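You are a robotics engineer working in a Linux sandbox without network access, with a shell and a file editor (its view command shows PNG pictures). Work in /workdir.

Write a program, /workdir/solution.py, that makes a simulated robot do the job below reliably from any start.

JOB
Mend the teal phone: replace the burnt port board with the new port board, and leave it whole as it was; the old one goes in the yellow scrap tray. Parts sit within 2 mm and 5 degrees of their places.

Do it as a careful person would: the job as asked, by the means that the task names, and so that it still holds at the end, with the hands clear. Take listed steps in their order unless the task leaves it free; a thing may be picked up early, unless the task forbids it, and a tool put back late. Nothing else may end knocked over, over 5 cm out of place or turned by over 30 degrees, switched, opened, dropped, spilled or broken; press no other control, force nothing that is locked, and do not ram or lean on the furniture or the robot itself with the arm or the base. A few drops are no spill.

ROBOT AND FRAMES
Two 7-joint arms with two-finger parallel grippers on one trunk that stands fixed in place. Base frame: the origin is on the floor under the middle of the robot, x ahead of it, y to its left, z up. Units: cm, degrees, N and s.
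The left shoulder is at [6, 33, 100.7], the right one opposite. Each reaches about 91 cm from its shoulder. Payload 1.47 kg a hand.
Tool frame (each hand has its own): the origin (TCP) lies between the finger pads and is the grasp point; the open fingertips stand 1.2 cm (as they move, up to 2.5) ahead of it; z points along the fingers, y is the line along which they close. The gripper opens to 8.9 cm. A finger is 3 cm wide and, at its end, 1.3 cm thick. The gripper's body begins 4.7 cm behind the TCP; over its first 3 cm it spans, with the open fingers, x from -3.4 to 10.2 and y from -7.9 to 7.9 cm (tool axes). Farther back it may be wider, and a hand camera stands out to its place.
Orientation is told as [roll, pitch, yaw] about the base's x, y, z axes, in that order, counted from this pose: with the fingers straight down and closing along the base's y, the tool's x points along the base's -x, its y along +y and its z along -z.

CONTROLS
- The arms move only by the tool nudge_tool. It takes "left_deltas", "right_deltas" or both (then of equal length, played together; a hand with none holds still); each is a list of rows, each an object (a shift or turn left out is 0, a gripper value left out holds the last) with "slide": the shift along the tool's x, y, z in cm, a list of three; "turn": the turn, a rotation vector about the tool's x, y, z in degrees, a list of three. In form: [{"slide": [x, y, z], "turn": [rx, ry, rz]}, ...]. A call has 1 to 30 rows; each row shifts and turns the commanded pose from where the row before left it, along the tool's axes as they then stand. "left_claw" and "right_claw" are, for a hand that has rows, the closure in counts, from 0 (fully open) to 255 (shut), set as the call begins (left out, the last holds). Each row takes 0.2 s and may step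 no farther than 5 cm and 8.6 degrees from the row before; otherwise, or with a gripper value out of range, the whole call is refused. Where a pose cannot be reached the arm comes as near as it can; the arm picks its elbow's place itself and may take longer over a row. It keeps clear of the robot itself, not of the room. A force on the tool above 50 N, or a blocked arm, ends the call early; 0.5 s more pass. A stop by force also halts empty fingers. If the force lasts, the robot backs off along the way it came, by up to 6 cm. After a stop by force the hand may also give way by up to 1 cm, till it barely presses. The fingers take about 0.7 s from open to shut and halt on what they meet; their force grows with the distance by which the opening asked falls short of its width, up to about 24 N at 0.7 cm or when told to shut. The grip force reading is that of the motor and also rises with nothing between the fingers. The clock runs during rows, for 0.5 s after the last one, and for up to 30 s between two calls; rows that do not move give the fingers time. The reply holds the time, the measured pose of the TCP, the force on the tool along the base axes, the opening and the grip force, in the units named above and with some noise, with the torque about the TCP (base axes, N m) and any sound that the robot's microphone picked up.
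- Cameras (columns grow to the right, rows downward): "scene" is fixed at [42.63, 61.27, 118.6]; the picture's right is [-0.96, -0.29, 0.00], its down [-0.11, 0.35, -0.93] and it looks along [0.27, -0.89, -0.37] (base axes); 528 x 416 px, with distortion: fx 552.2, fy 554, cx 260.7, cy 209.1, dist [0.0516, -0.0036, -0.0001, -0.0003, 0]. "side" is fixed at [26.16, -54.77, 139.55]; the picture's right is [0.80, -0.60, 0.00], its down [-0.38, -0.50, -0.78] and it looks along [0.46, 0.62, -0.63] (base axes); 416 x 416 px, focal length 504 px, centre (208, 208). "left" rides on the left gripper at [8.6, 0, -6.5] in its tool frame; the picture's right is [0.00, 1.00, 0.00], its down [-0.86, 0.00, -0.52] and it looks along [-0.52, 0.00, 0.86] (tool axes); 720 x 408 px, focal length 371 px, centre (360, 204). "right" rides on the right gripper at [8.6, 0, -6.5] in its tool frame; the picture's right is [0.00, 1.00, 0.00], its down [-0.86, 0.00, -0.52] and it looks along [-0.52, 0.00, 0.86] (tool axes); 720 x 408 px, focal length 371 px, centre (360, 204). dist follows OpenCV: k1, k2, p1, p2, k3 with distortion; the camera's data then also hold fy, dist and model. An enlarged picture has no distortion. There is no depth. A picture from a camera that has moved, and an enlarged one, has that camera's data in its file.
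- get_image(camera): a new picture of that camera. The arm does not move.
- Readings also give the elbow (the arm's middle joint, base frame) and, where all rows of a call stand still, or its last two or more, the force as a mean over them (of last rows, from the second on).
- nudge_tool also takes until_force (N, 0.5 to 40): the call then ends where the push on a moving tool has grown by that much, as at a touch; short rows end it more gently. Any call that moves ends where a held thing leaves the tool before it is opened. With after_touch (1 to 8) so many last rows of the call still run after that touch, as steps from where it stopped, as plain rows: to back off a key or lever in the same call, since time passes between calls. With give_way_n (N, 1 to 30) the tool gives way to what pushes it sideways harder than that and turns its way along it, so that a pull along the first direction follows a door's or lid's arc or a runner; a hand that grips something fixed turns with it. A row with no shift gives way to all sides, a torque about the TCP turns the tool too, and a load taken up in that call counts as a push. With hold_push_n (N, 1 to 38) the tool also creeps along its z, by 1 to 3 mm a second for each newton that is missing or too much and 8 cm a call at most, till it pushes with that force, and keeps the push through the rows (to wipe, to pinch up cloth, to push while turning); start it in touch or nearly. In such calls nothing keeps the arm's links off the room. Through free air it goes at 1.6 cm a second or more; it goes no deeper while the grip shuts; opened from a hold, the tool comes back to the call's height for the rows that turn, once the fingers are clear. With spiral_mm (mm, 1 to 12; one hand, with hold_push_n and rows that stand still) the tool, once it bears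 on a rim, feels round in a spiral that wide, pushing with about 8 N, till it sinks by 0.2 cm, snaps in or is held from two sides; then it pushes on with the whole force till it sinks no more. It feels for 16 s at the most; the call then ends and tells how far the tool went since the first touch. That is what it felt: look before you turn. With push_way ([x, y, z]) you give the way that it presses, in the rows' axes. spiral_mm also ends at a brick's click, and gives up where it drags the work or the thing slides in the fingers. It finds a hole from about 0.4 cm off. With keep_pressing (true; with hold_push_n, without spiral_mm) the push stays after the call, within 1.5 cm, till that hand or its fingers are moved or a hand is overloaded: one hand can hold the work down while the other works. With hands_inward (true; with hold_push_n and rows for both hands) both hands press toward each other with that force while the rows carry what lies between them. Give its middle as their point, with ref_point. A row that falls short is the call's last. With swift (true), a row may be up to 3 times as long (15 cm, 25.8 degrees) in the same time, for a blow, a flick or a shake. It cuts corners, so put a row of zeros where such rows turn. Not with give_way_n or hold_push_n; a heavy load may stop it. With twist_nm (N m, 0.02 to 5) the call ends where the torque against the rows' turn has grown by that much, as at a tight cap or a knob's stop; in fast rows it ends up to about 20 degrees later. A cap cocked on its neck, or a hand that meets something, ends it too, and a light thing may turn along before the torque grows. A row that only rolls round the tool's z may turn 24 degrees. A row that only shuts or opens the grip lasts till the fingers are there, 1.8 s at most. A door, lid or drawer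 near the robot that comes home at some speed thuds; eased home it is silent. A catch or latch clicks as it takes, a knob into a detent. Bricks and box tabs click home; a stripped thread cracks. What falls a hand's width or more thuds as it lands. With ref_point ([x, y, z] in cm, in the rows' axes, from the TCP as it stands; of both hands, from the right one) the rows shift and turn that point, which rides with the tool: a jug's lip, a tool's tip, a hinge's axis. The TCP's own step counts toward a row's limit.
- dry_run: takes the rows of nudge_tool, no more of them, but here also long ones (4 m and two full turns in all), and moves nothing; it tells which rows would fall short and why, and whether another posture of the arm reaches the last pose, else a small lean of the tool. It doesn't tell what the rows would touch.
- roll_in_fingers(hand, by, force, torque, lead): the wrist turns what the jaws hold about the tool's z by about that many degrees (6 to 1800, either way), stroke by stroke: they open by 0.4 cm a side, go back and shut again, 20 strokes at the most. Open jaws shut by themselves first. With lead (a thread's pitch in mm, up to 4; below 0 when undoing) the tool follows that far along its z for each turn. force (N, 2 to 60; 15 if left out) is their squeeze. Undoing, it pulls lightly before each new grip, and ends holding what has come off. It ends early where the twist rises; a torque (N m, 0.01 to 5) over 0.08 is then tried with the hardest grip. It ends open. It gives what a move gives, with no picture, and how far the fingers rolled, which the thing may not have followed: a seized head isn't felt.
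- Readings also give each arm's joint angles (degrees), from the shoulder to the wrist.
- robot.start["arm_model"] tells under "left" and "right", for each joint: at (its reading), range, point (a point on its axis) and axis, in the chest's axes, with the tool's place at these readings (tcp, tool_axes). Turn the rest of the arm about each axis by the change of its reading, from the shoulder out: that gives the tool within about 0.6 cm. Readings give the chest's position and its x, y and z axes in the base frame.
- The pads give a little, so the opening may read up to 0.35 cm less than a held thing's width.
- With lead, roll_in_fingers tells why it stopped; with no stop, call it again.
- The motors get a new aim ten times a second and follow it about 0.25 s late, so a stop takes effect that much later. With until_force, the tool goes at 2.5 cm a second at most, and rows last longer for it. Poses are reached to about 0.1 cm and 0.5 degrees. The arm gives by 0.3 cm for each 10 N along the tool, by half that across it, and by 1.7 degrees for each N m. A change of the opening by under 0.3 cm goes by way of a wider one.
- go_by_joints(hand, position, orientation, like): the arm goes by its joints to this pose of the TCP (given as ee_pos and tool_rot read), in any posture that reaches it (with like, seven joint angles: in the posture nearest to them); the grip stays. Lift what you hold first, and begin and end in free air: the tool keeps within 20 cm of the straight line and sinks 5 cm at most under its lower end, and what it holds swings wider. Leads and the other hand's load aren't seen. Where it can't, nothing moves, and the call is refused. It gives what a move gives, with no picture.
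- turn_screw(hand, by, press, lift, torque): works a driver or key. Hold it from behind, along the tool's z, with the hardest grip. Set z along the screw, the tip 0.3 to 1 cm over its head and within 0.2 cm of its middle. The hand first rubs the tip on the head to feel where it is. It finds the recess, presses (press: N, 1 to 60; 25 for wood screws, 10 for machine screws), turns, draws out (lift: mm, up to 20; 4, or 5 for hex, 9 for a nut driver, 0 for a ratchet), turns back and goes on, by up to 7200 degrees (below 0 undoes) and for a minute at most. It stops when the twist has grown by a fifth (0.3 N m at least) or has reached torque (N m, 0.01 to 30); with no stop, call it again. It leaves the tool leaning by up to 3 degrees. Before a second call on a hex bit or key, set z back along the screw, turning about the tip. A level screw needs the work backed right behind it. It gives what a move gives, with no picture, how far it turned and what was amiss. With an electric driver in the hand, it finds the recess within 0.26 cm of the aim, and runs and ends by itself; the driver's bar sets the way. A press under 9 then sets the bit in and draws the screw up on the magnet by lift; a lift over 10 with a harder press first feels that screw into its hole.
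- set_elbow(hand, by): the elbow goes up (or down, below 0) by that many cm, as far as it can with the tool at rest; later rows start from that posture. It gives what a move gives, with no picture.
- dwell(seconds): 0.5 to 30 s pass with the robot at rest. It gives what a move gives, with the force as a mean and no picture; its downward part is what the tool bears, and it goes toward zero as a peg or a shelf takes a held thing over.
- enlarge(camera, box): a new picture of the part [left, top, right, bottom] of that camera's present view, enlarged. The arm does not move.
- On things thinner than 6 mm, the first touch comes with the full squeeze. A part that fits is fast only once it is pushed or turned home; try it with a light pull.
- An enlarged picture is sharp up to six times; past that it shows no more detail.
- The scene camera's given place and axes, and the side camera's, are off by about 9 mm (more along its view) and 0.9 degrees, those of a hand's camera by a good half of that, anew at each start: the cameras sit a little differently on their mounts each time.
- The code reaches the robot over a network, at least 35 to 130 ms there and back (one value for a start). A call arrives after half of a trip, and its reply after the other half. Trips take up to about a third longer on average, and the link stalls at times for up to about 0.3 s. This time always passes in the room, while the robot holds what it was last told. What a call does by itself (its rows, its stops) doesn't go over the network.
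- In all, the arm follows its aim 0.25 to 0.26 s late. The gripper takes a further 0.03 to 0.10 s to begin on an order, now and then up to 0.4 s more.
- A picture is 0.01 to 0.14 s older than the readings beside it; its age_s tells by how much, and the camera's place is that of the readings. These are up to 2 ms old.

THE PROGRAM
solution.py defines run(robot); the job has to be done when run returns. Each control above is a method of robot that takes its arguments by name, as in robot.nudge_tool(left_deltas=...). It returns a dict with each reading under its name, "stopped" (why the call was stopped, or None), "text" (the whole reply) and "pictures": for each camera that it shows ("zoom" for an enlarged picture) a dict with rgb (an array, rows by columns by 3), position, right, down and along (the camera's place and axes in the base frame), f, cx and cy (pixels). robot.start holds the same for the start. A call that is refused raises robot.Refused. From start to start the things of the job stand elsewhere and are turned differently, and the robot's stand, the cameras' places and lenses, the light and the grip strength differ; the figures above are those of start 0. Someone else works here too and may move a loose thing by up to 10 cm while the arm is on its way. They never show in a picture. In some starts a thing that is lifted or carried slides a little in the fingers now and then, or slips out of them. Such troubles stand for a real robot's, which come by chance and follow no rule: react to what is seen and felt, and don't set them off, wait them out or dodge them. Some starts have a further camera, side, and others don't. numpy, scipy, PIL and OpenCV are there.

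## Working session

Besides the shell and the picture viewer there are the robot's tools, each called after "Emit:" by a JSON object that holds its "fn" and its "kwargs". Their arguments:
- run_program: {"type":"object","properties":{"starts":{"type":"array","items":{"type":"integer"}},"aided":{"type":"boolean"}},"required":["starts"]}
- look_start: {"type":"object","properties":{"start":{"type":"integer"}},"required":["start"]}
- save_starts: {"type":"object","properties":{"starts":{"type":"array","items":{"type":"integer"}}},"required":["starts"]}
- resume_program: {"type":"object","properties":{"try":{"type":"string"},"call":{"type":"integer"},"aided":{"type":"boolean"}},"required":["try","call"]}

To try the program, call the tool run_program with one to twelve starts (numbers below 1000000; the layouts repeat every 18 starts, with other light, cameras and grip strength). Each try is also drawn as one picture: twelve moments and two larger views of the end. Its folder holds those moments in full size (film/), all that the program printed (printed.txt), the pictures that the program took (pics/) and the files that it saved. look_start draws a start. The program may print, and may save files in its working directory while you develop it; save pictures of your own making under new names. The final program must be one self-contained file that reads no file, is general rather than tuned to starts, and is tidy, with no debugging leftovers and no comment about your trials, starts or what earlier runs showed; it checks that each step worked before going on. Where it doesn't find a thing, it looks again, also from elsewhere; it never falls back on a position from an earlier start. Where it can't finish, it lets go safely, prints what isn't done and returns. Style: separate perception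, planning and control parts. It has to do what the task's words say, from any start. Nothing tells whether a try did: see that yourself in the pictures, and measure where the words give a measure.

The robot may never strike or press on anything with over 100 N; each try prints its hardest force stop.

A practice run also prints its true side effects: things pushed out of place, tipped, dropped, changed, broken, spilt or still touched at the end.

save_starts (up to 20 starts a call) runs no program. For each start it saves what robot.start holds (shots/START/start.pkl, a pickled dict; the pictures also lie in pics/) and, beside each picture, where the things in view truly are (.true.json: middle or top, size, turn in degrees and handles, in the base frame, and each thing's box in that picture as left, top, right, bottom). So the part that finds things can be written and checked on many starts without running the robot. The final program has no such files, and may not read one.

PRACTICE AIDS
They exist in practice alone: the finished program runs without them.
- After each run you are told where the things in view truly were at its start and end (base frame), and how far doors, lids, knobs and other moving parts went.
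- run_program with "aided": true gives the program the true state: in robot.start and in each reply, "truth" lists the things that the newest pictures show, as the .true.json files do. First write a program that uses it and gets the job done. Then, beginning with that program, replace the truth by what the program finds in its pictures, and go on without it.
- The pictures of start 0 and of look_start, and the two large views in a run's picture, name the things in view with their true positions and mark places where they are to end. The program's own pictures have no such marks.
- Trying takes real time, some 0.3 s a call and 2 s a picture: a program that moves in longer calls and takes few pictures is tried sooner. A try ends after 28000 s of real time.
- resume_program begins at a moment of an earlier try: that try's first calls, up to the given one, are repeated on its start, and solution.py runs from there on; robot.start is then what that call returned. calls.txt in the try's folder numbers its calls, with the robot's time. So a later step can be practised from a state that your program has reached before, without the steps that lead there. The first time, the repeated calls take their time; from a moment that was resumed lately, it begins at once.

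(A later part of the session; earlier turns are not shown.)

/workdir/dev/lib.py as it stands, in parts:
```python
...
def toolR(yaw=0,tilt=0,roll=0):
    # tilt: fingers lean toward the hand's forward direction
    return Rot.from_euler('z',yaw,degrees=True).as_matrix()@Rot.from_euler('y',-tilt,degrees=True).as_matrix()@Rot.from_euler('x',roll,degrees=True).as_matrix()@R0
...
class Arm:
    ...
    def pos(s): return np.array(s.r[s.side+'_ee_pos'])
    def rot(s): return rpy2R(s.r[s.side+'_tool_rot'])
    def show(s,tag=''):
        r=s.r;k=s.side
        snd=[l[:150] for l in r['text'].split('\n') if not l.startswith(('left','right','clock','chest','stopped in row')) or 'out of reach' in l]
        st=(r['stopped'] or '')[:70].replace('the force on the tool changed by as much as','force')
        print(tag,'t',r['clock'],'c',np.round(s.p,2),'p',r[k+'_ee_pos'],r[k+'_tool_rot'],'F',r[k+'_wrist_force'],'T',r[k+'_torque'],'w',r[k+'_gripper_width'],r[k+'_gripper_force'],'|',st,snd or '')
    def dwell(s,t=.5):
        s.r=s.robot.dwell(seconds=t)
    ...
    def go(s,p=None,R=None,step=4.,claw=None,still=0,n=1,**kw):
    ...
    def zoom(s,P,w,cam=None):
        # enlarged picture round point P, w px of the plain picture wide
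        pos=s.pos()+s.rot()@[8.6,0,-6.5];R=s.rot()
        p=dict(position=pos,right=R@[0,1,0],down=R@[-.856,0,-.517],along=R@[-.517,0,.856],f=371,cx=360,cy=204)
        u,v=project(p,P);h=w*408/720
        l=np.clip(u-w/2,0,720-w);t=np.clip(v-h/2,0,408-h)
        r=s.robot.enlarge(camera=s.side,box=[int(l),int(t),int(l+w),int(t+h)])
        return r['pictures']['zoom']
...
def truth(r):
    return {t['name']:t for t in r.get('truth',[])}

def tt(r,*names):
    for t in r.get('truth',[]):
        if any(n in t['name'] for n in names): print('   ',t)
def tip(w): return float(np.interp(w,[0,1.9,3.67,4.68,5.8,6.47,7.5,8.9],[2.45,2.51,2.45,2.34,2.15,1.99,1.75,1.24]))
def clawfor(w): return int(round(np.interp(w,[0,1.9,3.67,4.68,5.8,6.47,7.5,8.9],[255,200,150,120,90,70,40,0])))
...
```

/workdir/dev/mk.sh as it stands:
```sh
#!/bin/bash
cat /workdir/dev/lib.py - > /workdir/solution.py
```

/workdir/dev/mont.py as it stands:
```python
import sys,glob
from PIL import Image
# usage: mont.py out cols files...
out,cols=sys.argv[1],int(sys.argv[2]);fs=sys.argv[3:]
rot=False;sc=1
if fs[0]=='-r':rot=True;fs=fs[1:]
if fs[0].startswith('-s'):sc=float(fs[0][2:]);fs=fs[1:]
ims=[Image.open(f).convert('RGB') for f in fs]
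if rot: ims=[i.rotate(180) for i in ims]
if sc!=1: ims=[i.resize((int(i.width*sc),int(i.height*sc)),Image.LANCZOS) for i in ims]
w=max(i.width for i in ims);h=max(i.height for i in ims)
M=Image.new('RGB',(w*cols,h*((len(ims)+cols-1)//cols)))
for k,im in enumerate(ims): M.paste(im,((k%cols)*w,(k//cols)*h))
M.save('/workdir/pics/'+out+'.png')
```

Emit:
{"fn": "resume_program", "kwargs": {"try": "007_start2", "call": 55, "aided": true}}

```text
start 2: the program ran to its end; ended at 131 s after 38 calls; force stops 0; side effects: none; picture: runs/008_start2/film.png
truly, at the start (base frame, cm): new port board middle [52.7, -10.6, 75.6], turned 7.0 degrees; teal back cover middle [53.0, 6.0, 76.8], turned -90.0 degrees; scrap top [65.5, -13.0, 74.6], turned -90.0 degrees; board rest middle [52.7, -10.6, 74.8], turned -83.0 degrees; orange phone middle [49.0, -36.0, 74.6], turned -86.0 degrees; yellow scrap tray middle [65.5, -13.0, 75.1], turned -90.0 degrees; new phone screen middle [64.0, -37.0, 75.6], turned 90.0 degrees; screen rest middle [64.0, -37.0, 74.8], turned -90.0 degrees
truly, at the end (base frame, cm): new port board middle [49.8, -5.1, 74.4], turned -26.0 degrees; grey speaker frame middle [69.0, 6.4, 74.5], turned -90.0 degrees; orange phone battery middle [44.9, 6.0, 74.5], turned -90.0 degrees; teal back cover middle [62.0, 6.0, 74.6], turned -90.0 degrees; burnt port board middle [65.5, -13.1, 74.8], turned -90.0 degrees; scrap top [65.5, -13.0, 74.6], turned -90.0 degrees; board rest middle [52.7, -10.6, 74.8], turned -83.0 degrees; yellow scrap tray middle [65.5, -13.0, 75.1], turned -90.0 degrees; phone leaflet middle [84.9, 6.0, 87.3], turned -90.0 degrees
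 [0.02, -0.02, -0.03] w 1.62 27.8 |  
tray t 98.2 c [ 65.48 -13.03  77.25] p [65.48, -13.03, 77.25] [0.0, -0.1, -179.9] F [0.6, -1.3, 0.5] T [0.0, 0.0, 0.01] w 1.62 27.8 | stopped in row 7 (right hand): the force on the tool changed by as muc 
grip t 107.7 c [ 52.7  -10.6   78.05] p [52.78, -10.66, 77.98] [0.1, 0.0, -83.2] F [-1.0, -0.7, -0.1] T [-0.02, 0.02, 0.02] w 1.6 28.0 |  
    {'name': 'new port board', 'centre': [49.8, -5.1, 74.4], 'size': [1.6, 3.8, 0.4], 'yaw': -26.0, 'tilt': 180, 'foot_top_z': [74.2, 74.6]}
    {'name': 'burnt port board', 'centre': [65.5, -13.1, 74.8], 'size': [1.6, 3.8, 0.4], 'yaw': -90.0, 'tilt': 0, 'foot_top_z': [74.6, 75.0]}
    {'name': 'board rest', 'centre': [52.7, -10.6, 74.8], 'size': [5.8, 3.4, 1.2], 'yaw': -83.0, 'tilt': 0, 'foot_top_z': [74.2, 75.4]}
above t 113.0 c [53.  11.  79.6] p [53.16, 10.81, 79.58] [0.0, -0.1, -126.2] F [0.5, 0.1, 0.5] T [-0.01, -0.01, -0.03] w 0.0 22.0 |  
touch t 115.8 c [53.17 10.84 78.78] p [53.17, 10.84, 78.78] [0.0, 0.0, -126.2] F [0.4, 0.3, 0.2] T [0.03, 0.0, 0.01] w 0.0 22.4 | stopped in row 10 (right hand): the force on the tool changed by as mu 
 push t 117.2 c [53.17 10.84 78.72] p [53.18, 10.84, 78.78] [0.0, 0.0, -126.2] F [-0.7, 0.5, 0.3] T [-0.01, 0.02, -0.02] w 0.0 22.4 |  
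 push t 118.6 c [53.17 10.84 78.66] p [53.19, 10.85, 78.78] [0.0, 0.0, -126.2] F [0.5, -0.1, 3.1] T [-0.01, -0.01, 0.02] w 0.0 22.3 |  
 push t 120.0 c [53.17 10.84 78.6 ] p [53.19, 10.85, 78.77] [0.0, 0.0, -126.2] F [-0.4, -0.5, 4.5] T [-0.01, 0.0, 0.02] w 0.0 22.1 |  
 push t 121.4 c [53.17 10.84 78.54] p [53.19, 10.85, 78.77] [0.0, 0.0, -126.2] F [-0.5, -1.5, 4.5] T [-0.04, -0.01, 0.02] w 0.0 21.7 |  
 push t 122.8 c [53.17 10.84 78.48] p [53.19, 10.85, 78.77] [0.0, 0.0, -126.2] F [-1.6, -1.3, 5.7] T [-0.03, 0.04, 0.0] w 0.0 22.2 |  
 push t 124.2 c [53.17 10.84 78.42] p [53.19, 10.85, 78.77] [0.0, 0.0, -126.2] F [-0.5, -1.9, 5.5] T [-0.03, 0.04, -0.02] w 0.0 22.4 |  
 push t 125.6 c [53.17 10.84 78.36] p [53.19, 10.84, 78.77] [0.0, 0.1, -126.2] F [0.1, -0.1, 6.3] T [-0.06, 0.02, 0.0] w 0.0 22.2 |  
 push t 127.0 c [53.17 10.84 78.3 ] p [53.19, 10.85, 78.77] [0.0, 0.0, -126.2] F [-3.2, -2.1, 8.6] T [-0.07, 0.06, 0.0] w 0.0 21.6 |  
    {'name': 'new port board', 'centre': [49.8, -5.1, 74.4], 'size': [1.6, 3.8, 0.4], 'yaw': -26.0, 'tilt': 180, 'foot_top_z': [74.2, 74.6]}
    {'name': 'board rest', 'centre': [52.7, -10.6, 74.8], 'size': [5.8, 3.4, 1.2], 'yaw': -83.0, 'tilt': 0, 'foot_top_z': [74.2, 75.4]}
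```

```bash
cd /workdir; d=$(ls -d runs/* | tail -1); head -9 $d/printed.txt | cut -c1-260; ls $d/pics/*zoom.png | wc -l; python3 dev/mont.py a 2 -r $(ls $d/pics/*zoom.png | tail -6)
```

```text
 t 85.4 c [53.   11.   79.03] p [53.01, 10.8, 78.98] [0.0, -0.1, -179.9] F [-0.4, 0.3, 0.0] T [0.01, 0.02, -0.03] w 2.77 0.0 |  
grip t 87.2 c [53.   11.   79.03] p [53.0, 10.9, 79.01] [-0.1, -0.1, -179.9] F [0.2, 2.2, 0.6] T [0.08, 0.0, -0.01] w 1.62 27.7 |  
pull t 88.6 c [53.   11.   79.15] p [53.0, 10.9, 79.03] [-0.1, -0.2, -179.9] F [-1.0, 2.8, -1.0] T [0.08, 0.01, 0.02] w 1.62 27.8 |  
pull t 90.0 c [53.   11.   79.27] p [53.0, 10.9, 79.06] [-0.1, -0.2, -179.9] F [-0.1, 2.7, -0.9] T [0.09, 0.0, 0.01] w 1.62 27.7 |  
pull t 91.4 c [53.   11.   79.39] p [53.05, 10.83, 79.28] [0.0, -0.1, -179.9] F [0.2, -0.2, -0.4] T [0.02, -0.02, -0.03] w 1.62 27.8 |  
tray t 98.2 c [ 65.48 -13.03  77.25] p [65.48, -13.03, 77.25] [0.0, -0.1, -179.9] F [0.6, -1.3, 0.5] T [0.0, 0.0, 0.01] w 1.62 27.8 | stopped in row 7 (right hand): the force on the tool changed by as muc 
grip t 107.7 c [ 52.7  -10.6   78.05] p [52.78, -10.66, 77.98] [0.1, 0.0, -83.2] F [-1.0, -0.7, -0.1] T [-0.02, 0.02, 0.02] w 1.6 28.0 |  
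    {'name': 'new port board', 'centre': [49.8, -5.1, 74.4], 'size': [1.6, 3.8, 0.4], 'yaw': -26.0, 'tilt': 180, 'foot_top_z': [74.2, 74.6]}
    {'name': 'burnt port board', 'centre': [65.5, -13.1, 74.8], 'size': [1.6, 3.8, 0.4], 'yaw': -90.0, 'tilt': 0, 'foot_top_z': [74.6, 75.0]}
6
```

View /workdir/pics/a.png

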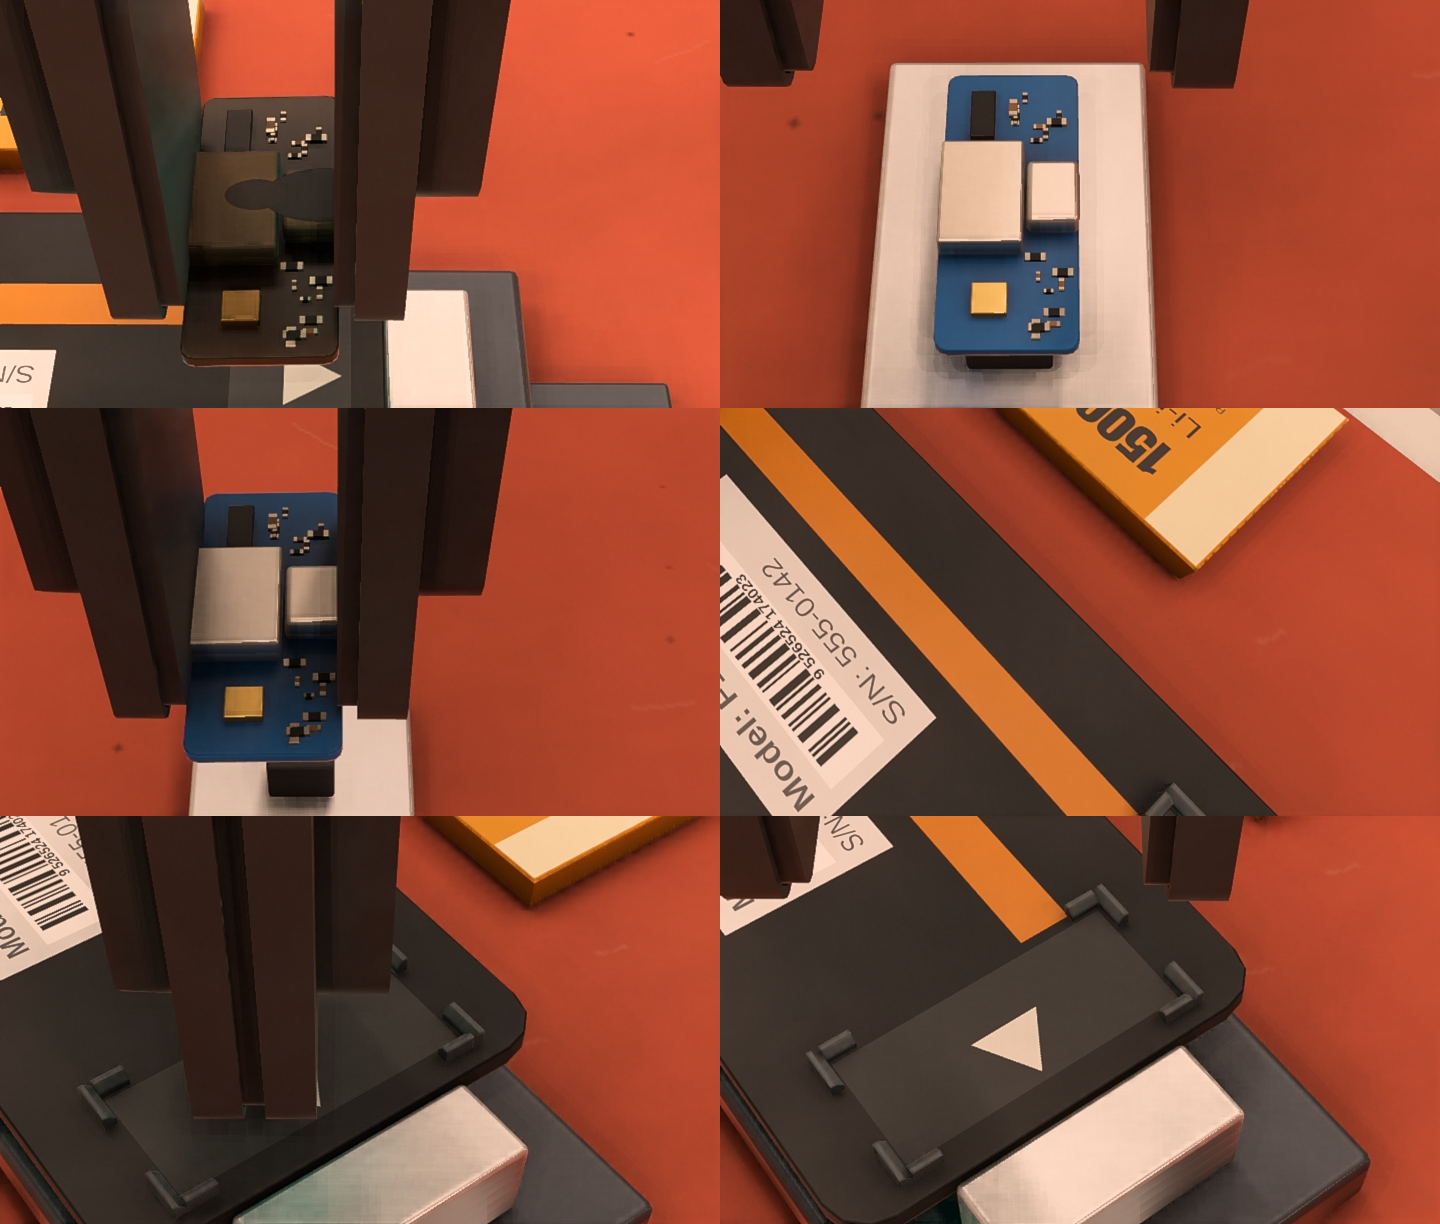

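```bash
cd /workdir; cat runs/008_start2/calls.txt | sed -n 70,80p | tr '\n' ';'; ls runs/008_start2/film; dev/mk.sh <<'E'
def run(robot):
    A=Arm(robot,'right');A.show()
    tt(robot.get_image(camera='right'),'new port')
    p0=A.p.copy()
    for k in range(1,13):
        A.go(p0+(np.array([53,11,82])-p0)*k/12,toolR(-83-97*k/12));A.show()
        if A.r['right_gripper_width']<1: print(A.r['text']);break
    tt(robot.get_image(camera='right'),'new port')
E
```

```text
70 104.0 s nudge_tool;71 104.1 s enlarge;72 105.9 s nudge_tool;73 107.7 s nudge_tool;74 108.6 s nudge_tool;75 108.7 s enlarge;76 111.0 s nudge_tool;77 111.1 s enlarge;78 111.2 s get_image;79 113.0 s nudge_tool;80 113.1 s enlarge;00_0s.png
01_12s.png
02_24s.png
03_36s.png
04_49s.png
05_59s.png
06_65s.png
07_79s.png
08_91s.png
09_104s.png
10_117s.png
11_131s.png
```

Emit:
{"fn": "resume_program", "kwargs": {"try": "008_start2", "call": 75, "aided": true}}

```text
start 2: the program ran to its end; ended at 121 s after 14 calls; force stops 0; side effects: pc board is still touched; picture: runs/009_start2/film.png
truly, at the start (base frame, cm): new port board middle [52.7, -10.6, 75.6], turned 7.0 degrees; teal back cover middle [53.0, 6.0, 76.8], turned -90.0 degrees; scrap top [65.5, -13.0, 74.6], turned -90.0 degrees; board rest middle [52.7, -10.6, 74.8], turned -83.0 degrees; orange phone middle [49.0, -36.0, 74.6], turned -86.0 degrees; yellow scrap tray middle [65.5, -13.0, 75.1], turned -90.0 degrees; new phone screen middle [64.0, -37.0, 75.6], turned 90.0 degrees; screen rest middle [64.0, -37.0, 74.8], turned -90.0 degrees
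truly, at the end (base frame, cm): new port board middle [53.0, 11.0, 79.6], turned -90.0 degrees; grey speaker frame middle [69.0, 6.4, 74.5], turned -90.0 degrees; orange phone battery middle [44.9, 6.0, 74.5], turned -90.0 degrees; teal back cover middle [62.0, 6.0, 74.6], turned -90.0 degrees; burnt port board middle [65.5, -13.2, 74.8], turned -90.0 degrees; scrap top [65.5, -13.0, 74.6], turned -90.0 degrees; board rest middle [52.7, -10.6, 74.8], turned -83.0 degrees; yellow scrap tray middle [65.5, -13.0, 75.1], turned -90.0 degrees; phone leaflet middle [84.9, 6.0, 87.3], turned -90.0 degrees
 t 109.2 c [ 52.81 -10.59  82.04] p [52.81, -10.59, 82.04] [0.1, 0.0, -83.1] F [-0.3, -0.2, -0.5] T [0.02, -0.05, -0.02] w 1.58 27.3 |  ['3.00 times; it has an f, cx and cy of its own']
    {'name': 'new port board', 'centre': [52.8, -10.5, 79.7], 'size': [1.6, 3.8, 0.4], 'yaw': 7.0, 'tilt': 1, 'foot_top_z': [79.5, 79.9]}
 t 110.3 c [52.83 -8.79 82.04] p [52.77, -8.79, 81.98] [-0.1, -0.1, -91.0] F [-0.8, -0.7, -0.6] T [-0.02, -0.03, -0.02] w 1.58 28.1 |  
 t 111.3 c [52.84 -6.99 82.03] p [52.77, -7.08, 81.97] [-0.1, -0.2, -99.1] F [0.0, 0.8, -0.7] T [0.02, 0.01, 0.0] w 1.58 27.9 |  
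 t 112.3 c [52.86 -5.19 82.03] p [52.85, -5.3, 82.0] [-0.1, -0.1, -107.2] F [1.1, -0.4, 0.3] T [0.0, 0.02, 0.06] w 1.58 27.4 |  
 t 113.3 c [52.87 -3.39 82.03] p [52.9, -3.53, 82.01] [-0.1, 0.0, -115.4] F [-0.5, 1.0, -0.5] T [0.01, 0.01, -0.03] w 1.58 27.9 |  
 t 114.3 c [52.89 -1.59 82.02] p [52.88, -1.77, 82.06] [-0.2, -0.1, -123.2] F [0.4, 0.3, -0.8] T [0.01, -0.01, 0.03] w 1.58 28.2 |  
 t 115.3 c [52.9   0.21 82.02] p [52.85, 0.08, 81.96] [0.0, -0.3, -131.4] F [0.9, 0.6, -0.1] T [-0.01, 0.01, 0.01] w 1.58 28.0 |  
 t 116.3 c [52.92  2.   82.02] p [52.93, 1.92, 82.02] [0.1, -0.1, -139.5] F [-0.5, -0.8, 0.2] T [-0.01, -0.01, 0.02] w 1.58 27.6 |  
 t 117.3 c [52.94  3.8  82.01] p [52.92, 3.7, 81.98] [0.0, -0.2, -147.7] F [-0.8, 0.0, -0.5] T [0.0, 0.02, -0.01] w 1.58 27.7 |  
 t 118.3 c [52.95  5.6  82.01] p [52.96, 5.5, 82.0] [0.0, -0.2, -155.7] F [-0.1, -0.4, -0.1] T [0.01, -0.03, 0.01] w 1.58 27.8 |  
 t 119.3 c [52.97  7.4  82.01] p [52.99, 7.35, 81.94] [0.0, -0.1, -164.0] F [0.0, 0.2, 0.4] T [0.01, -0.02, 0.0] w 1.58 28.6 |  
 t 120.3 c [52.98  9.2  82.  ] p [53.02, 9.1, 81.98] [0.0, -0.2, -171.7] F [-1.0, 0.0, 0.1] T [0.01, 0.03, -0.01] w 1.58 27.9 |  
 t 121.3 c [53. 11. 82.] p [52.89, 10.98, 82.0] [0.0, -0.2, -179.9] F [-0.8, 0.3, 0.2] T [0.0, 0.02, 0.0] w 1.58 28.0 |  
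    {'name': 'new port board', 'centre': [53.0, 11.0, 79.7], 'size': [1.6, 3.8, 0.4], 'yaw': -90.0, 'tilt': 1, 'foot_top_z': [79.4, 79.9]}
```

```bash
cd /workdir; dev/mk.sh <<'E'
def run(robot):
    A=Arm(robot,'right');A.p=np.array([52.7,-10.6,82]);A.R=toolR(-83)
    A.go([53,11,82],toolR(-180));A.show();print(A.r['stopped']);print(A.r['right_joint angles'],robot.start['right_joint angles'])
    tt(robot.get_image(camera='right'),'new port')
E
```

```text
(no output)
```

Emit:
{"fn": "resume_program", "kwargs": {"try": "008_start2", "call": 75, "aided": true}}

```text
start 2: the program ran to its end; ended at 113 s after 2 calls; force stops 0; side effects: pc board is still touched; picture: runs/010_start2/film.png
truly, at the start (base frame, cm): new port board middle [52.7, -10.6, 75.6], turned 7.0 degrees; teal back cover middle [53.0, 6.0, 76.8], turned -90.0 degrees; scrap top [65.5, -13.0, 74.6], turned -90.0 degrees; board rest middle [52.7, -10.6, 74.8], turned -83.0 degrees; orange phone middle [49.0, -36.0, 74.6], turned -86.0 degrees; yellow scrap tray middle [65.5, -13.0, 75.1], turned -90.0 degrees; new phone screen middle [64.0, -37.0, 75.6], turned 90.0 degrees; screen rest middle [64.0, -37.0, 74.8], turned -90.0 degrees
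truly, at the end (base frame, cm): new port board middle [53.2, 10.9, 79.6], turned -90.0 degrees; grey speaker frame middle [69.0, 6.4, 74.5], turned -90.0 degrees; orange phone battery middle [44.9, 6.0, 74.5], turned -90.0 degrees; teal back cover middle [62.0, 6.0, 74.6], turned -90.0 degrees; burnt port board middle [65.5, -13.2, 74.8], turned -90.0 degrees; scrap top [65.5, -13.0, 74.6], turned -90.0 degrees; board rest middle [52.7, -10.6, 74.8], turned -83.0 degrees; yellow scrap tray middle [65.5, -13.0, 75.1], turned -90.0 degrees; phone leaflet middle [84.9, 6.0, 87.3], turned -90.0 degrees
 t 112.5 c [53. 11. 82.] p [53.14, 10.98, 82.02] [0.0, 0.0, -179.9] F [-0.4, -0.5, -0.6] T [-0.03, -0.01, 0.01] w 1.59 27.5 |  
None
[70.6, 51.0, -41.1, 78.0, 34.7, 63.8, 24.8] [56.2, 24.0, -32.5, 115.8, 17.9, 44.9, -83.8]
    {'name': 'new port board', 'centre': [53.2, 10.9, 79.6], 'size': [1.6, 3.8, 0.4], 'yaw': -90.0, 'tilt': 1, 'foot_top_z': [79.3, 79.8]}
```

```bash
cd /workdir; dev/mk.sh <<'E'
def push(A,n=10,dz=.08):
    for i in range(n):
        A.go(A.p-[0,0,dz],still=3);A.show(' push')
        if A.r[A.side+'_wrist_force'][2]>14 or 'click' in A.r['text']:break
def run(robot):
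    A=Arm(robot,'right')
    A.go([53,11,79.6],toolR(-180),still=2);A.show('above')
    A.go([53,11,78.5],step=.1,until_force=2);A.show('touch')
    push(A)
    A.go(claw=clawfor(2.8),still=3);A.go([53,11,83]);A.zoom([53,11,76.5],200)
    tt(robot.get_image(camera='right'),'new port')
    A.go([69,2.1,83],toolR(-90),claw=clawfor(6.4));A.go([69,2.1,74.3+tip(5.2)],still=2,step=1);A.go(claw=255,still=4);A.show('grip')
    A.go([69,2.1,81],step=1);A.go([53,1.7,81],step=1);A.go([53,1.7,79.3],still=2);A.show('above')
    A.go([53,1.7,78.2],step=.1,until_force=2);A.show('touch')
    push(A)
    A.go(claw=clawfor(6.4),still=3);A.go([53,1.7,83]);A.zoom([53,6,76.5],500)
    tt(robot.get_image(camera='right'),'frame')
E
```

```text
(no output)
```

Emit:
{"fn": "resume_program", "kwargs": {"try": "009_start2", "call": 89, "aided": true}}

```text
start 2: the program ran to its end; ended at 176 s after 37 calls; force stops 0; side effects: none; picture: runs/011_start2/film.png
truly, at the start (base frame, cm): new port board middle [52.7, -10.6, 75.6], turned 7.0 degrees; teal back cover middle [53.0, 6.0, 76.8], turned -90.0 degrees; scrap top [65.5, -13.0, 74.6], turned -90.0 degrees; board rest middle [52.7, -10.6, 74.8], turned -83.0 degrees; orange phone middle [49.0, -36.0, 74.6], turned -86.0 degrees; yellow scrap tray middle [65.5, -13.0, 75.1], turned -90.0 degrees; new phone screen middle [64.0, -37.0, 75.6], turned 90.0 degrees; screen rest middle [64.0, -37.0, 74.8], turned -90.0 degrees
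truly, at the end (base frame, cm): new port board middle [53.2, 11.0, 76.7], turned -89.0 degrees; grey speaker frame middle [53.0, 6.0, 76.7], turned -89.0 degrees; orange phone battery middle [44.9, 6.0, 74.5], turned -90.0 degrees; teal back cover middle [62.0, 6.0, 74.6], turned -90.0 degrees; burnt port board middle [65.5, -13.2, 74.8], turned -90.0 degrees; scrap top [65.5, -13.0, 74.6], turned -90.0 degrees; board rest middle [52.7, -10.6, 74.8], turned -83.0 degrees; yellow scrap tray middle [65.5, -13.0, 75.1], turned -90.0 degrees; phone leaflet middle [84.9, 6.0, 87.3], turned -90.0 degrees; orange phone middle [49.0, -36.0, 74.6], turned -86.0 degrees; new phone screen middle [64.0, -37.0, 75.6], turned 90.0 degrees; screen rest middle [64.0, -37.0, 74.8], turned -90.0 degrees; screen carton middle [85.0, -25.0, 77.0], turned -88.0 degrees
09 78.48] p [53.13, 11.08, 79.07] [-0.2, 0.4, 179.7] F [-1.0, -1.8, 9.0] T [-0.08, -0.05, 0.04] w 1.58 27.9 |  
 push t 137.7 c [53.09 11.09 78.4 ] p [53.13, 11.05, 79.06] [-0.2, 0.4, 179.7] F [-1.9, -2.0, 11.2] T [-0.15, -0.04, 0.03] w 1.58 27.8 |  
 push t 139.1 c [53.09 11.09 78.32] p [53.16, 11.05, 79.04] [-0.2, 0.5, 179.7] F [-1.3, -1.9, 10.4] T [-0.09, -0.1, 0.02] w 1.58 27.4 |  
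    {'name': 'new port board', 'centre': [53.3, 11.1, 76.7], 'size': [1.6, 3.8, 0.4], 'yaw': -90.0, 'tilt': 3, 'foot_top_z': [76.3, 77.0]}
grip t 149.7 c [69.    2.1  76.55] p [68.96, 2.1, 76.65] [0.1, 0.0, -89.6] F [-0.9, 0.4, 3.2] T [0.1, 0.07, 0.05] w 5.23 27.7 |  
above t 156.6 c [53.   1.7 79.3] p [52.98, 1.73, 79.39] [0.2, -0.3, -89.8] F [-0.4, -0.8, -0.5] T [0.02, -0.04, -0.02] w 5.23 27.8 |  
touch t 158.4 c [53.05  1.72 78.99] p [53.05, 1.72, 78.99] [0.2, -0.3, -89.7] F [0.0, -0.3, 0.8] T [0.02, 0.02, 0.02] w 5.23 27.6 | stopped in row 6 (right hand): the force on the tool changed by as muc 
 push t 159.8 c [53.05  1.72 78.91] p [53.06, 1.72, 78.94] [0.2, -0.1, -89.7] F [-0.1, -0.9, 0.9] T [0.09, 0.04, -0.01] w 5.23 27.7 |  
 push t 161.2 c [53.05  1.72 78.83] p [53.06, 1.7, 78.85] [0.0, 0.0, -89.7] F [0.2, -2.0, 1.5] T [0.0, 0.27, -0.1] w 5.23 27.8 |  ['heard: snap']
 push t 162.8 c [53.05  1.72 78.75] p [53.06, 1.7, 78.85] [-0.1, 0.0, -89.7] F [-0.4, -0.8, 3.8] T [-0.22, 0.24, -0.07] w 5.23 28.4 |  
 push t 164.2 c [53.05  1.72 78.67] p [53.06, 1.7, 78.85] [-0.1, 0.0, -89.7] F [-0.8, -1.1, 4.1] T [0.1, 0.25, 0.16] w 5.23 28.0 |  
 push t 165.6 c [53.05  1.72 78.59] p [53.06, 1.7, 78.85] [-0.1, 0.0, -89.7] F [-0.9, -1.5, 4.0] T [0.11, 0.15, 0.15] w 5.23 28.1 |  
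 push t 167.0 c [53.05  1.72 78.51] p [53.06, 1.7, 78.85] [-0.1, 0.0, -89.7] F [-0.6, -2.0, 4.7] T [0.36, 0.18, 0.22] w 5.23 27.6 |  
 push t 168.4 c [53.05  1.72 78.43] p [53.06, 1.7, 78.85] [0.0, 0.0, -89.7] F [-1.9, -3.1, 8.2] T [0.32, 0.24, 0.07] w 5.23 28.1 |  
 push t 169.8 c [53.05  1.72 78.35] p [53.06, 1.7, 78.85] [-0.1, 0.0, -89.7] F [-4.0, -2.8, 9.7] T [0.11, 0.28, -0.06] w 5.23 27.7 |  
 push t 171.2 c [53.05  1.72 78.27] p [53.06, 1.7, 78.85] [-0.1, 0.0, -89.6] F [-5.1, -2.8, 12.8] T [-0.2, 0.41, -0.15] w 5.23 28.3 |  
 push t 172.6 c [53.05  1.72 78.19] p [53.06, 1.7, 78.85] [-0.1, 0.0, -89.6] F [-5.0, -4.8, 12.1] T [-0.04, 0.35, -0.02] w 5.23 27.6 |  
    {'name': 'grey speaker frame', 'centre': [53.0, 6.0, 76.7], 'size': [11.9, 5.2, 0.6], 'yaw': -89.0, 'tilt': 0, 'foot_top_z': [76.3, 77.1]}
```

```bash
cd /workdir; dev/mk.sh <<'E'
def run(robot):
    L=Arm(robot,'left');A=Arm(robot,'right')
    L.go([40,35,104])
    A.go([53,-5,92],toolR(-90))
    def err(A,p,R):
        return np.array(p)-A.pos(),Rot.from_matrix(R@A.rot().T).as_rotvec(degrees=True)
    def f(e): return '(%d %d %d)'%tuple(np.round(e[0]*100))
    for p,yaw in (([53,11,84],-180),([63,8,84],-180),([70,-15,84],-90),([50,-20,84],-120)):
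        R=toolR(yaw);p=np.array(p,float)
        A.go(p,R);s=[f(err(A,p,R))]
        for i in range(3): A.dwell(.5);s.append(f(err(A,p,R)))
        print('dwell',*s,err(A,p,R)[1].round(1))
        s=[]
        for i in range(5):
            e=err(A,p,R);A.go(A.p+.7*e[0],still=1);s.append(f(err(A,p,R)))
        print('servo',*s)
        s=[]
        for i in range(8):
            p=p-[0,0,.12];A.go(A.p-[0,0,.12],still=1);s.append(f(err(A,p,R)))
        print('down ',*s)
        s=[]
        for i in range(8):
            e=err(A,p,R)[0]*[.6,.6,0];p=p-[0,0,.12];A.go(A.p-[0,0,.12]+e,still=1);s.append(f(err(A,p,R)))
        print('down+',*s)
        s=[]
        for i in range(4):
            p=p-[0,0,.5];A.go(A.p-[0,0,.5],step=.05);s.append(f(err(A,p,R)))
        print('slow ',*s)
        s=[]
        for i in range(8):
            p=p+[.03,0,0];A.go(A.p+[.03,0,0],still=1);s.append(f(err(A,p,R)))
        print('x+3  ',*s)
E
```

```text
(no output)
```

Emit:
{"fn": "run_program", "kwargs": {"starts": [2]}}

```text
start 2: the program ran to its end; ended at 186 s after 150 calls; force stops 0; side effects: none; picture: runs/012_start2/film.png
truly, at the start (base frame, cm): new port board middle [52.7, -10.6, 75.6], turned 7.0 degrees; teal back cover middle [53.0, 6.0, 76.8], turned -90.0 degrees; scrap top [65.5, -13.0, 74.6], turned -90.0 degrees; board rest middle [52.7, -10.6, 74.8], turned -83.0 degrees; orange phone middle [49.0, -36.0, 74.6], turned -86.0 degrees; yellow scrap tray middle [65.5, -13.0, 75.1], turned -90.0 degrees; new phone screen middle [64.0, -37.0, 75.6], turned 90.0 degrees; screen rest middle [64.0, -37.0, 74.8], turned -90.0 degrees
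truly, at the end (base frame, cm): new port board middle [52.7, -10.6, 75.6], turned 7.0 degrees; teal back cover middle [53.0, 6.0, 76.8], turned -90.0 degrees; scrap top [65.5, -13.0, 74.6], turned -90.0 degrees; board rest middle [52.7, -10.6, 74.8], turned -83.0 degrees; orange phone middle [49.0, -36.0, 74.6], turned -86.0 degrees; yellow scrap tray middle [65.5, -13.0, 75.1], turned -90.0 degrees; new phone screen middle [64.0, -37.0, 75.6], turned 90.0 degrees; screen rest middle [64.0, -37.0, 74.8], turned -90.0 degrees; screen carton middle [85.0, -25.0, 77.0], turned -88.0 degrees; screen press middle [52.5, -56.0, 76.5], turned -90.0 degrees; clear press plate middle [67.3, -58.0, 76.0], turned -90.0 degrees; phone leaflet middle [84.9, 6.0, 87.3], turned -90.0 degrees
dwell (2 1 -2) (6 1 4) (6 2 4) (6 2 4) [-0.2  0.2  0.1]
servo (-1 -6 -5) (-3 4 1) (-3 5 3) (4 -5 -7) (-1 4 4)
down  (-1 6 2) (-1 4 2) (1 5 10) (-2 4 2) (-1 5 4) (0 8 5) (0 5 3) (0 4 9)
down+ (-9 -1 10) (1 2 3) (6 -5 6) (0 3 1) (-7 -2 -1) (0 6 -3) (9 -4 -2) (-5 0 6)
slow  (-1 -4 3) (-1 -3 -1) (-1 -4 2) (3 -1 7)
x+3   (5 -2 5) (-1 5 4) (-6 -2 4) (-3 -2 2) (0 -2 2) (-11 -1 6) (-8 -2 3) (-5 -2 3)
dwell (-6 0 0) (-6 -2 -1) (-6 -2 -1) (-6 -2 -1) [-0.1  0.   0.1]
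servo (2 4 -1) (2 3 -1) (0 -9 -1) (2 5 -1) (1 5 0)
down  (9 -4 2) (6 -2 2) (6 -2 2) (3 -1 2) (3 -2 1) (2 -1 0) (2 -1 0) (1 -1 0)
down+ (-5 5 -1) (4 -3 7) (-4 5 5) (3 -2 4) (3 -2 3) (2 -2 3) (4 -1 0) (-1 -1 13)
slow  (-9 4 5) (0 0 7) (-2 3 1) (-2 2 5)
x+3   (1 0 3) (4 1 3) (-6 0 6) (-4 1 5) (-1 1 6) (2 1 5) (-2 -4 4) (-5 1 5)
dwell (8 -17 -2) (2 1 -3) (3 1 -3) (3 1 -3) [ 0.  -0.1 -0.1]
servo (3 1 -3) (3 1 -3) (-6 -6 10) (3 -1 -2) (2 0 -1)
down  (-8 4 1) (-3 4 -3) (-6 5 -2) (-6 7 -4) (-5 6 3) (-4 6 2) (-5 6 0) (-3 -6 0)
down+ (1 5 -2) (-4 8 -1) (1 -5 0) (-3 -1 0) (-3 0 -2) (3 4 -4) (1 7 -4) (-9 -4 -6)
slow  (2 -3 -2) (-2 -4 -2) (-3 0 3) (-1 0 -1)
x+3   (1 -1 -3) (4 0 -3) (-5 2 0) (-3 2 -2) (0 2 -2) (-5 -4 -2) (-2 -5 -3) (1 -4 -3)
dwell (6 5 -2) (-3 3 1) (-2 2 1) (-2 3 1) [-0.1  0.   0. ]
servo (-3 2 1) (-2 2 1) (6 -6 -1) (-1 0 1) (-1 0 1)
down  (-2 2 1) (-1 2 -1) (-2 2 -4) (-1 0 0) (0 3 -3) (-4 -3 5) (-1 0 6) (-2 -1 2)
down+ (1 7 6) (2 6 -6) (0 -9 -4) (-5 2 -2) (-5 4 -4) (0 -5 -7) (11 -1 -3) (5 -1 1)
slow  (0 -3 -1) (2 1 1) (-1 -4 3) (1 -5 6)
x+3   (3 -4 5) (-2 1 2) (-7 -3 3) (-3 -3 3) (0 -3 3) (-3 -1 3) (0 -1 2) (-6 -8 0)
```

```bash
cd /workdir; python3 - <<'E'
import pickle
for s in range(18):
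    d=pickle.load(open(f'shots/{s}/start.pkl','rb'))
    P=d['pictures']
    print(s,[ (P[c]['f'],P[c]['cx'],P[c].get('dist') is not None,P[c]['rgb'].shape[0]) for c in ('left','right')],P['scene']['position'].round(),P['side']['position'].round(),d['right_joint angles'][:3],d['left_joint angles'][:3])
E
dev/mk.sh <<'E'
def run(robot):
    T=truth(robot.start);b=np.array(T['new port board']['centre']);th=T['new port board']['yaw']
    c=np.array(T['teal back cover']['centre'])
    L=Arm(robot,'left');A=Arm(robot,'right')
    L.go([38,35,104])
    A.go([b[0]-3,b[1],92],toolR(th-90),claw=clawfor(2.8))
    A.go([b[0],b[1],81]);A.go([b[0],b[1],78.05],step=.7,still=2);A.go(claw=255,still=4)
    A.go([b[0],b[1],80.5],step=.5)
    out=[]
    for k in range(16):
        if k%2==0: A.go([c[0]-6,-2,80.5],toolR(-170),step=2)
        else: A.go([b[0],b[1],80.5],toolR(th-90),step=2)
        r=A.r
        t=truth(robot.get_image(camera='right')).get('new port board')
        if t:
            d=A.rot().T@(np.array(t['centre'])-A.pos());out.append('%.0f:%.1f,%.1f,t%d'%(r['clock'],d[0],d[2],t['tilt']))
        if r['stopped'] or r['right_gripper_width']<1.2:
            print(r['stopped'],[l for l in r['text'].split('\n') if 'heard' in l],r['right_gripper_width'],r['right_ee_pos'],t);break
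    print(*out)
E
```

```text
0 [(370.7, 360.0, False, 408), (370.7, 360.0, False, 408)] [ 43.  61. 119.] [ 26. -55. 140.] [83.2, -27.1, -48.4] [52.6, -10.3, -23.3]
1 [(370.7, 360.0, False, 408), (370.7, 360.0, False, 408)] [ 17.  63. 123.] [ 81. -80. 168.] [91.4, -32.7, -62.9] [66.6, -19.6, -43.7]
2 [(370.7, 360.0, False, 408), (370.7, 360.0, False, 408)] [  5.  62. 106.] [ 51.  49. 154.] [83.1, -21.3, -50.1] [37.9, -19.4, -14.6]
3 [(370.7, 360.0, False, 408), (370.7, 360.0, False, 408)] [  5.  99. 108.] [ 53.  69. 134.] [85.1, -24.1, -50.5] [38.8, -14.8, -14.4]
4 [(370.7, 360.0, False, 408), (370.7, 360.0, False, 408)] [ 30.  76. 113.] [ 25.  66. 182.] [19.9, 1.6, 6.8] [80.4, -46.9, -47.2]
5 [(370.7, 360.0, False, 408), (370.7, 360.0, False, 408)] [ 26. -63. 111.] [ 30. -67. 175.] [80.6, -31.9, -47.0] [77.5, -22.2, -61.1]
6 [(370.7, 360.0, False, 408), (370.7, 360.0, False, 408)] [ 45. -75. 116.] [ 41.  41. 155.] [90.5, -20.2, -68.0] [38.3, -17.8, -15.3]
7 [(370.7, 360.0, False, 408), (370.7, 360.0, False, 408)] [ 28. -79. 113.] [ 26.  86. 146.] [65.0, -27.2, -48.9] [39.8, -11.6, -13.2]
8 [(370.7, 360.0, False, 408), (370.7, 360.0, False, 408)] [ 24.  64. 121.] [ 42. -48. 155.] [83.5, -27.5, -49.4] [38.8, -15.7, -14.6]
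9 [(370.7, 360.0, False, 408), (370.7, 360.0, False, 408)] [ 47. -73. 118.] [ 47.  45. 152.] [82.9, -22.2, -49.8] [38.9, -17.0, -14.9]
10 [(370.7, 360.0, False, 408), (370.7, 360.0, False, 408)] [ 22. -54. 111.] [  6. 113. 178.] [43.1, -8.6, -13.9] [38.5, -19.6, -15.3]
11 [(370.7, 360.0, False, 408), (370.7, 360.0, False, 408)] [ 36.  79. 112.] [ 28.  72. 181.] [83.4, -16.7, -49.5] [34.3, -29.4, -16.0]
12 [(370.7, 360.0, False, 408), (370.7, 360.0, False, 408)] [   2. -105.  111.] [ 27.  92. 155.] [95.5, -43.1, -56.9] [41.0, -9.0, -12.3]
13 [(370.7, 360.0, False, 408), (370.7, 360.0, False, 408)] [ 33. -66. 105.] [ 42. -34. 158.] [82.6, -23.8, -49.6] [37.8, -22.3, -16.3]
14 [(370.7, 360.0, False, 408), (370.7, 360.0, False, 408)] [ 28. -78. 106.] [ 60.  81. 161.] [83.0, -38.2, -58.3] [40.1, -10.6, -12.8]
15 [(370.7, 360.0, False, 408), (370.7, 360.0, False, 408)] [-13.  93. 113.] [ 37.  64. 140.] [-28.3, 22.1, 49.4] [66.5, -39.3, -38.4]
16 [(370.7, 360.0, False, 408), (370.7, 360.0, False, 408)] [ 44.  71. 112.] [ 84.  42. 153.] [82.6, -24.1, -60.9] [61.1, -23.1, -22.5]
17 [(370.7, 360.0, False, 408), (370.7, 360.0, False, 408)] [ 15. -52. 107.] [ 18.  81. 172.] [50.9, -16.6, -12.5] [36.1, -25.7, -16.0]
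```

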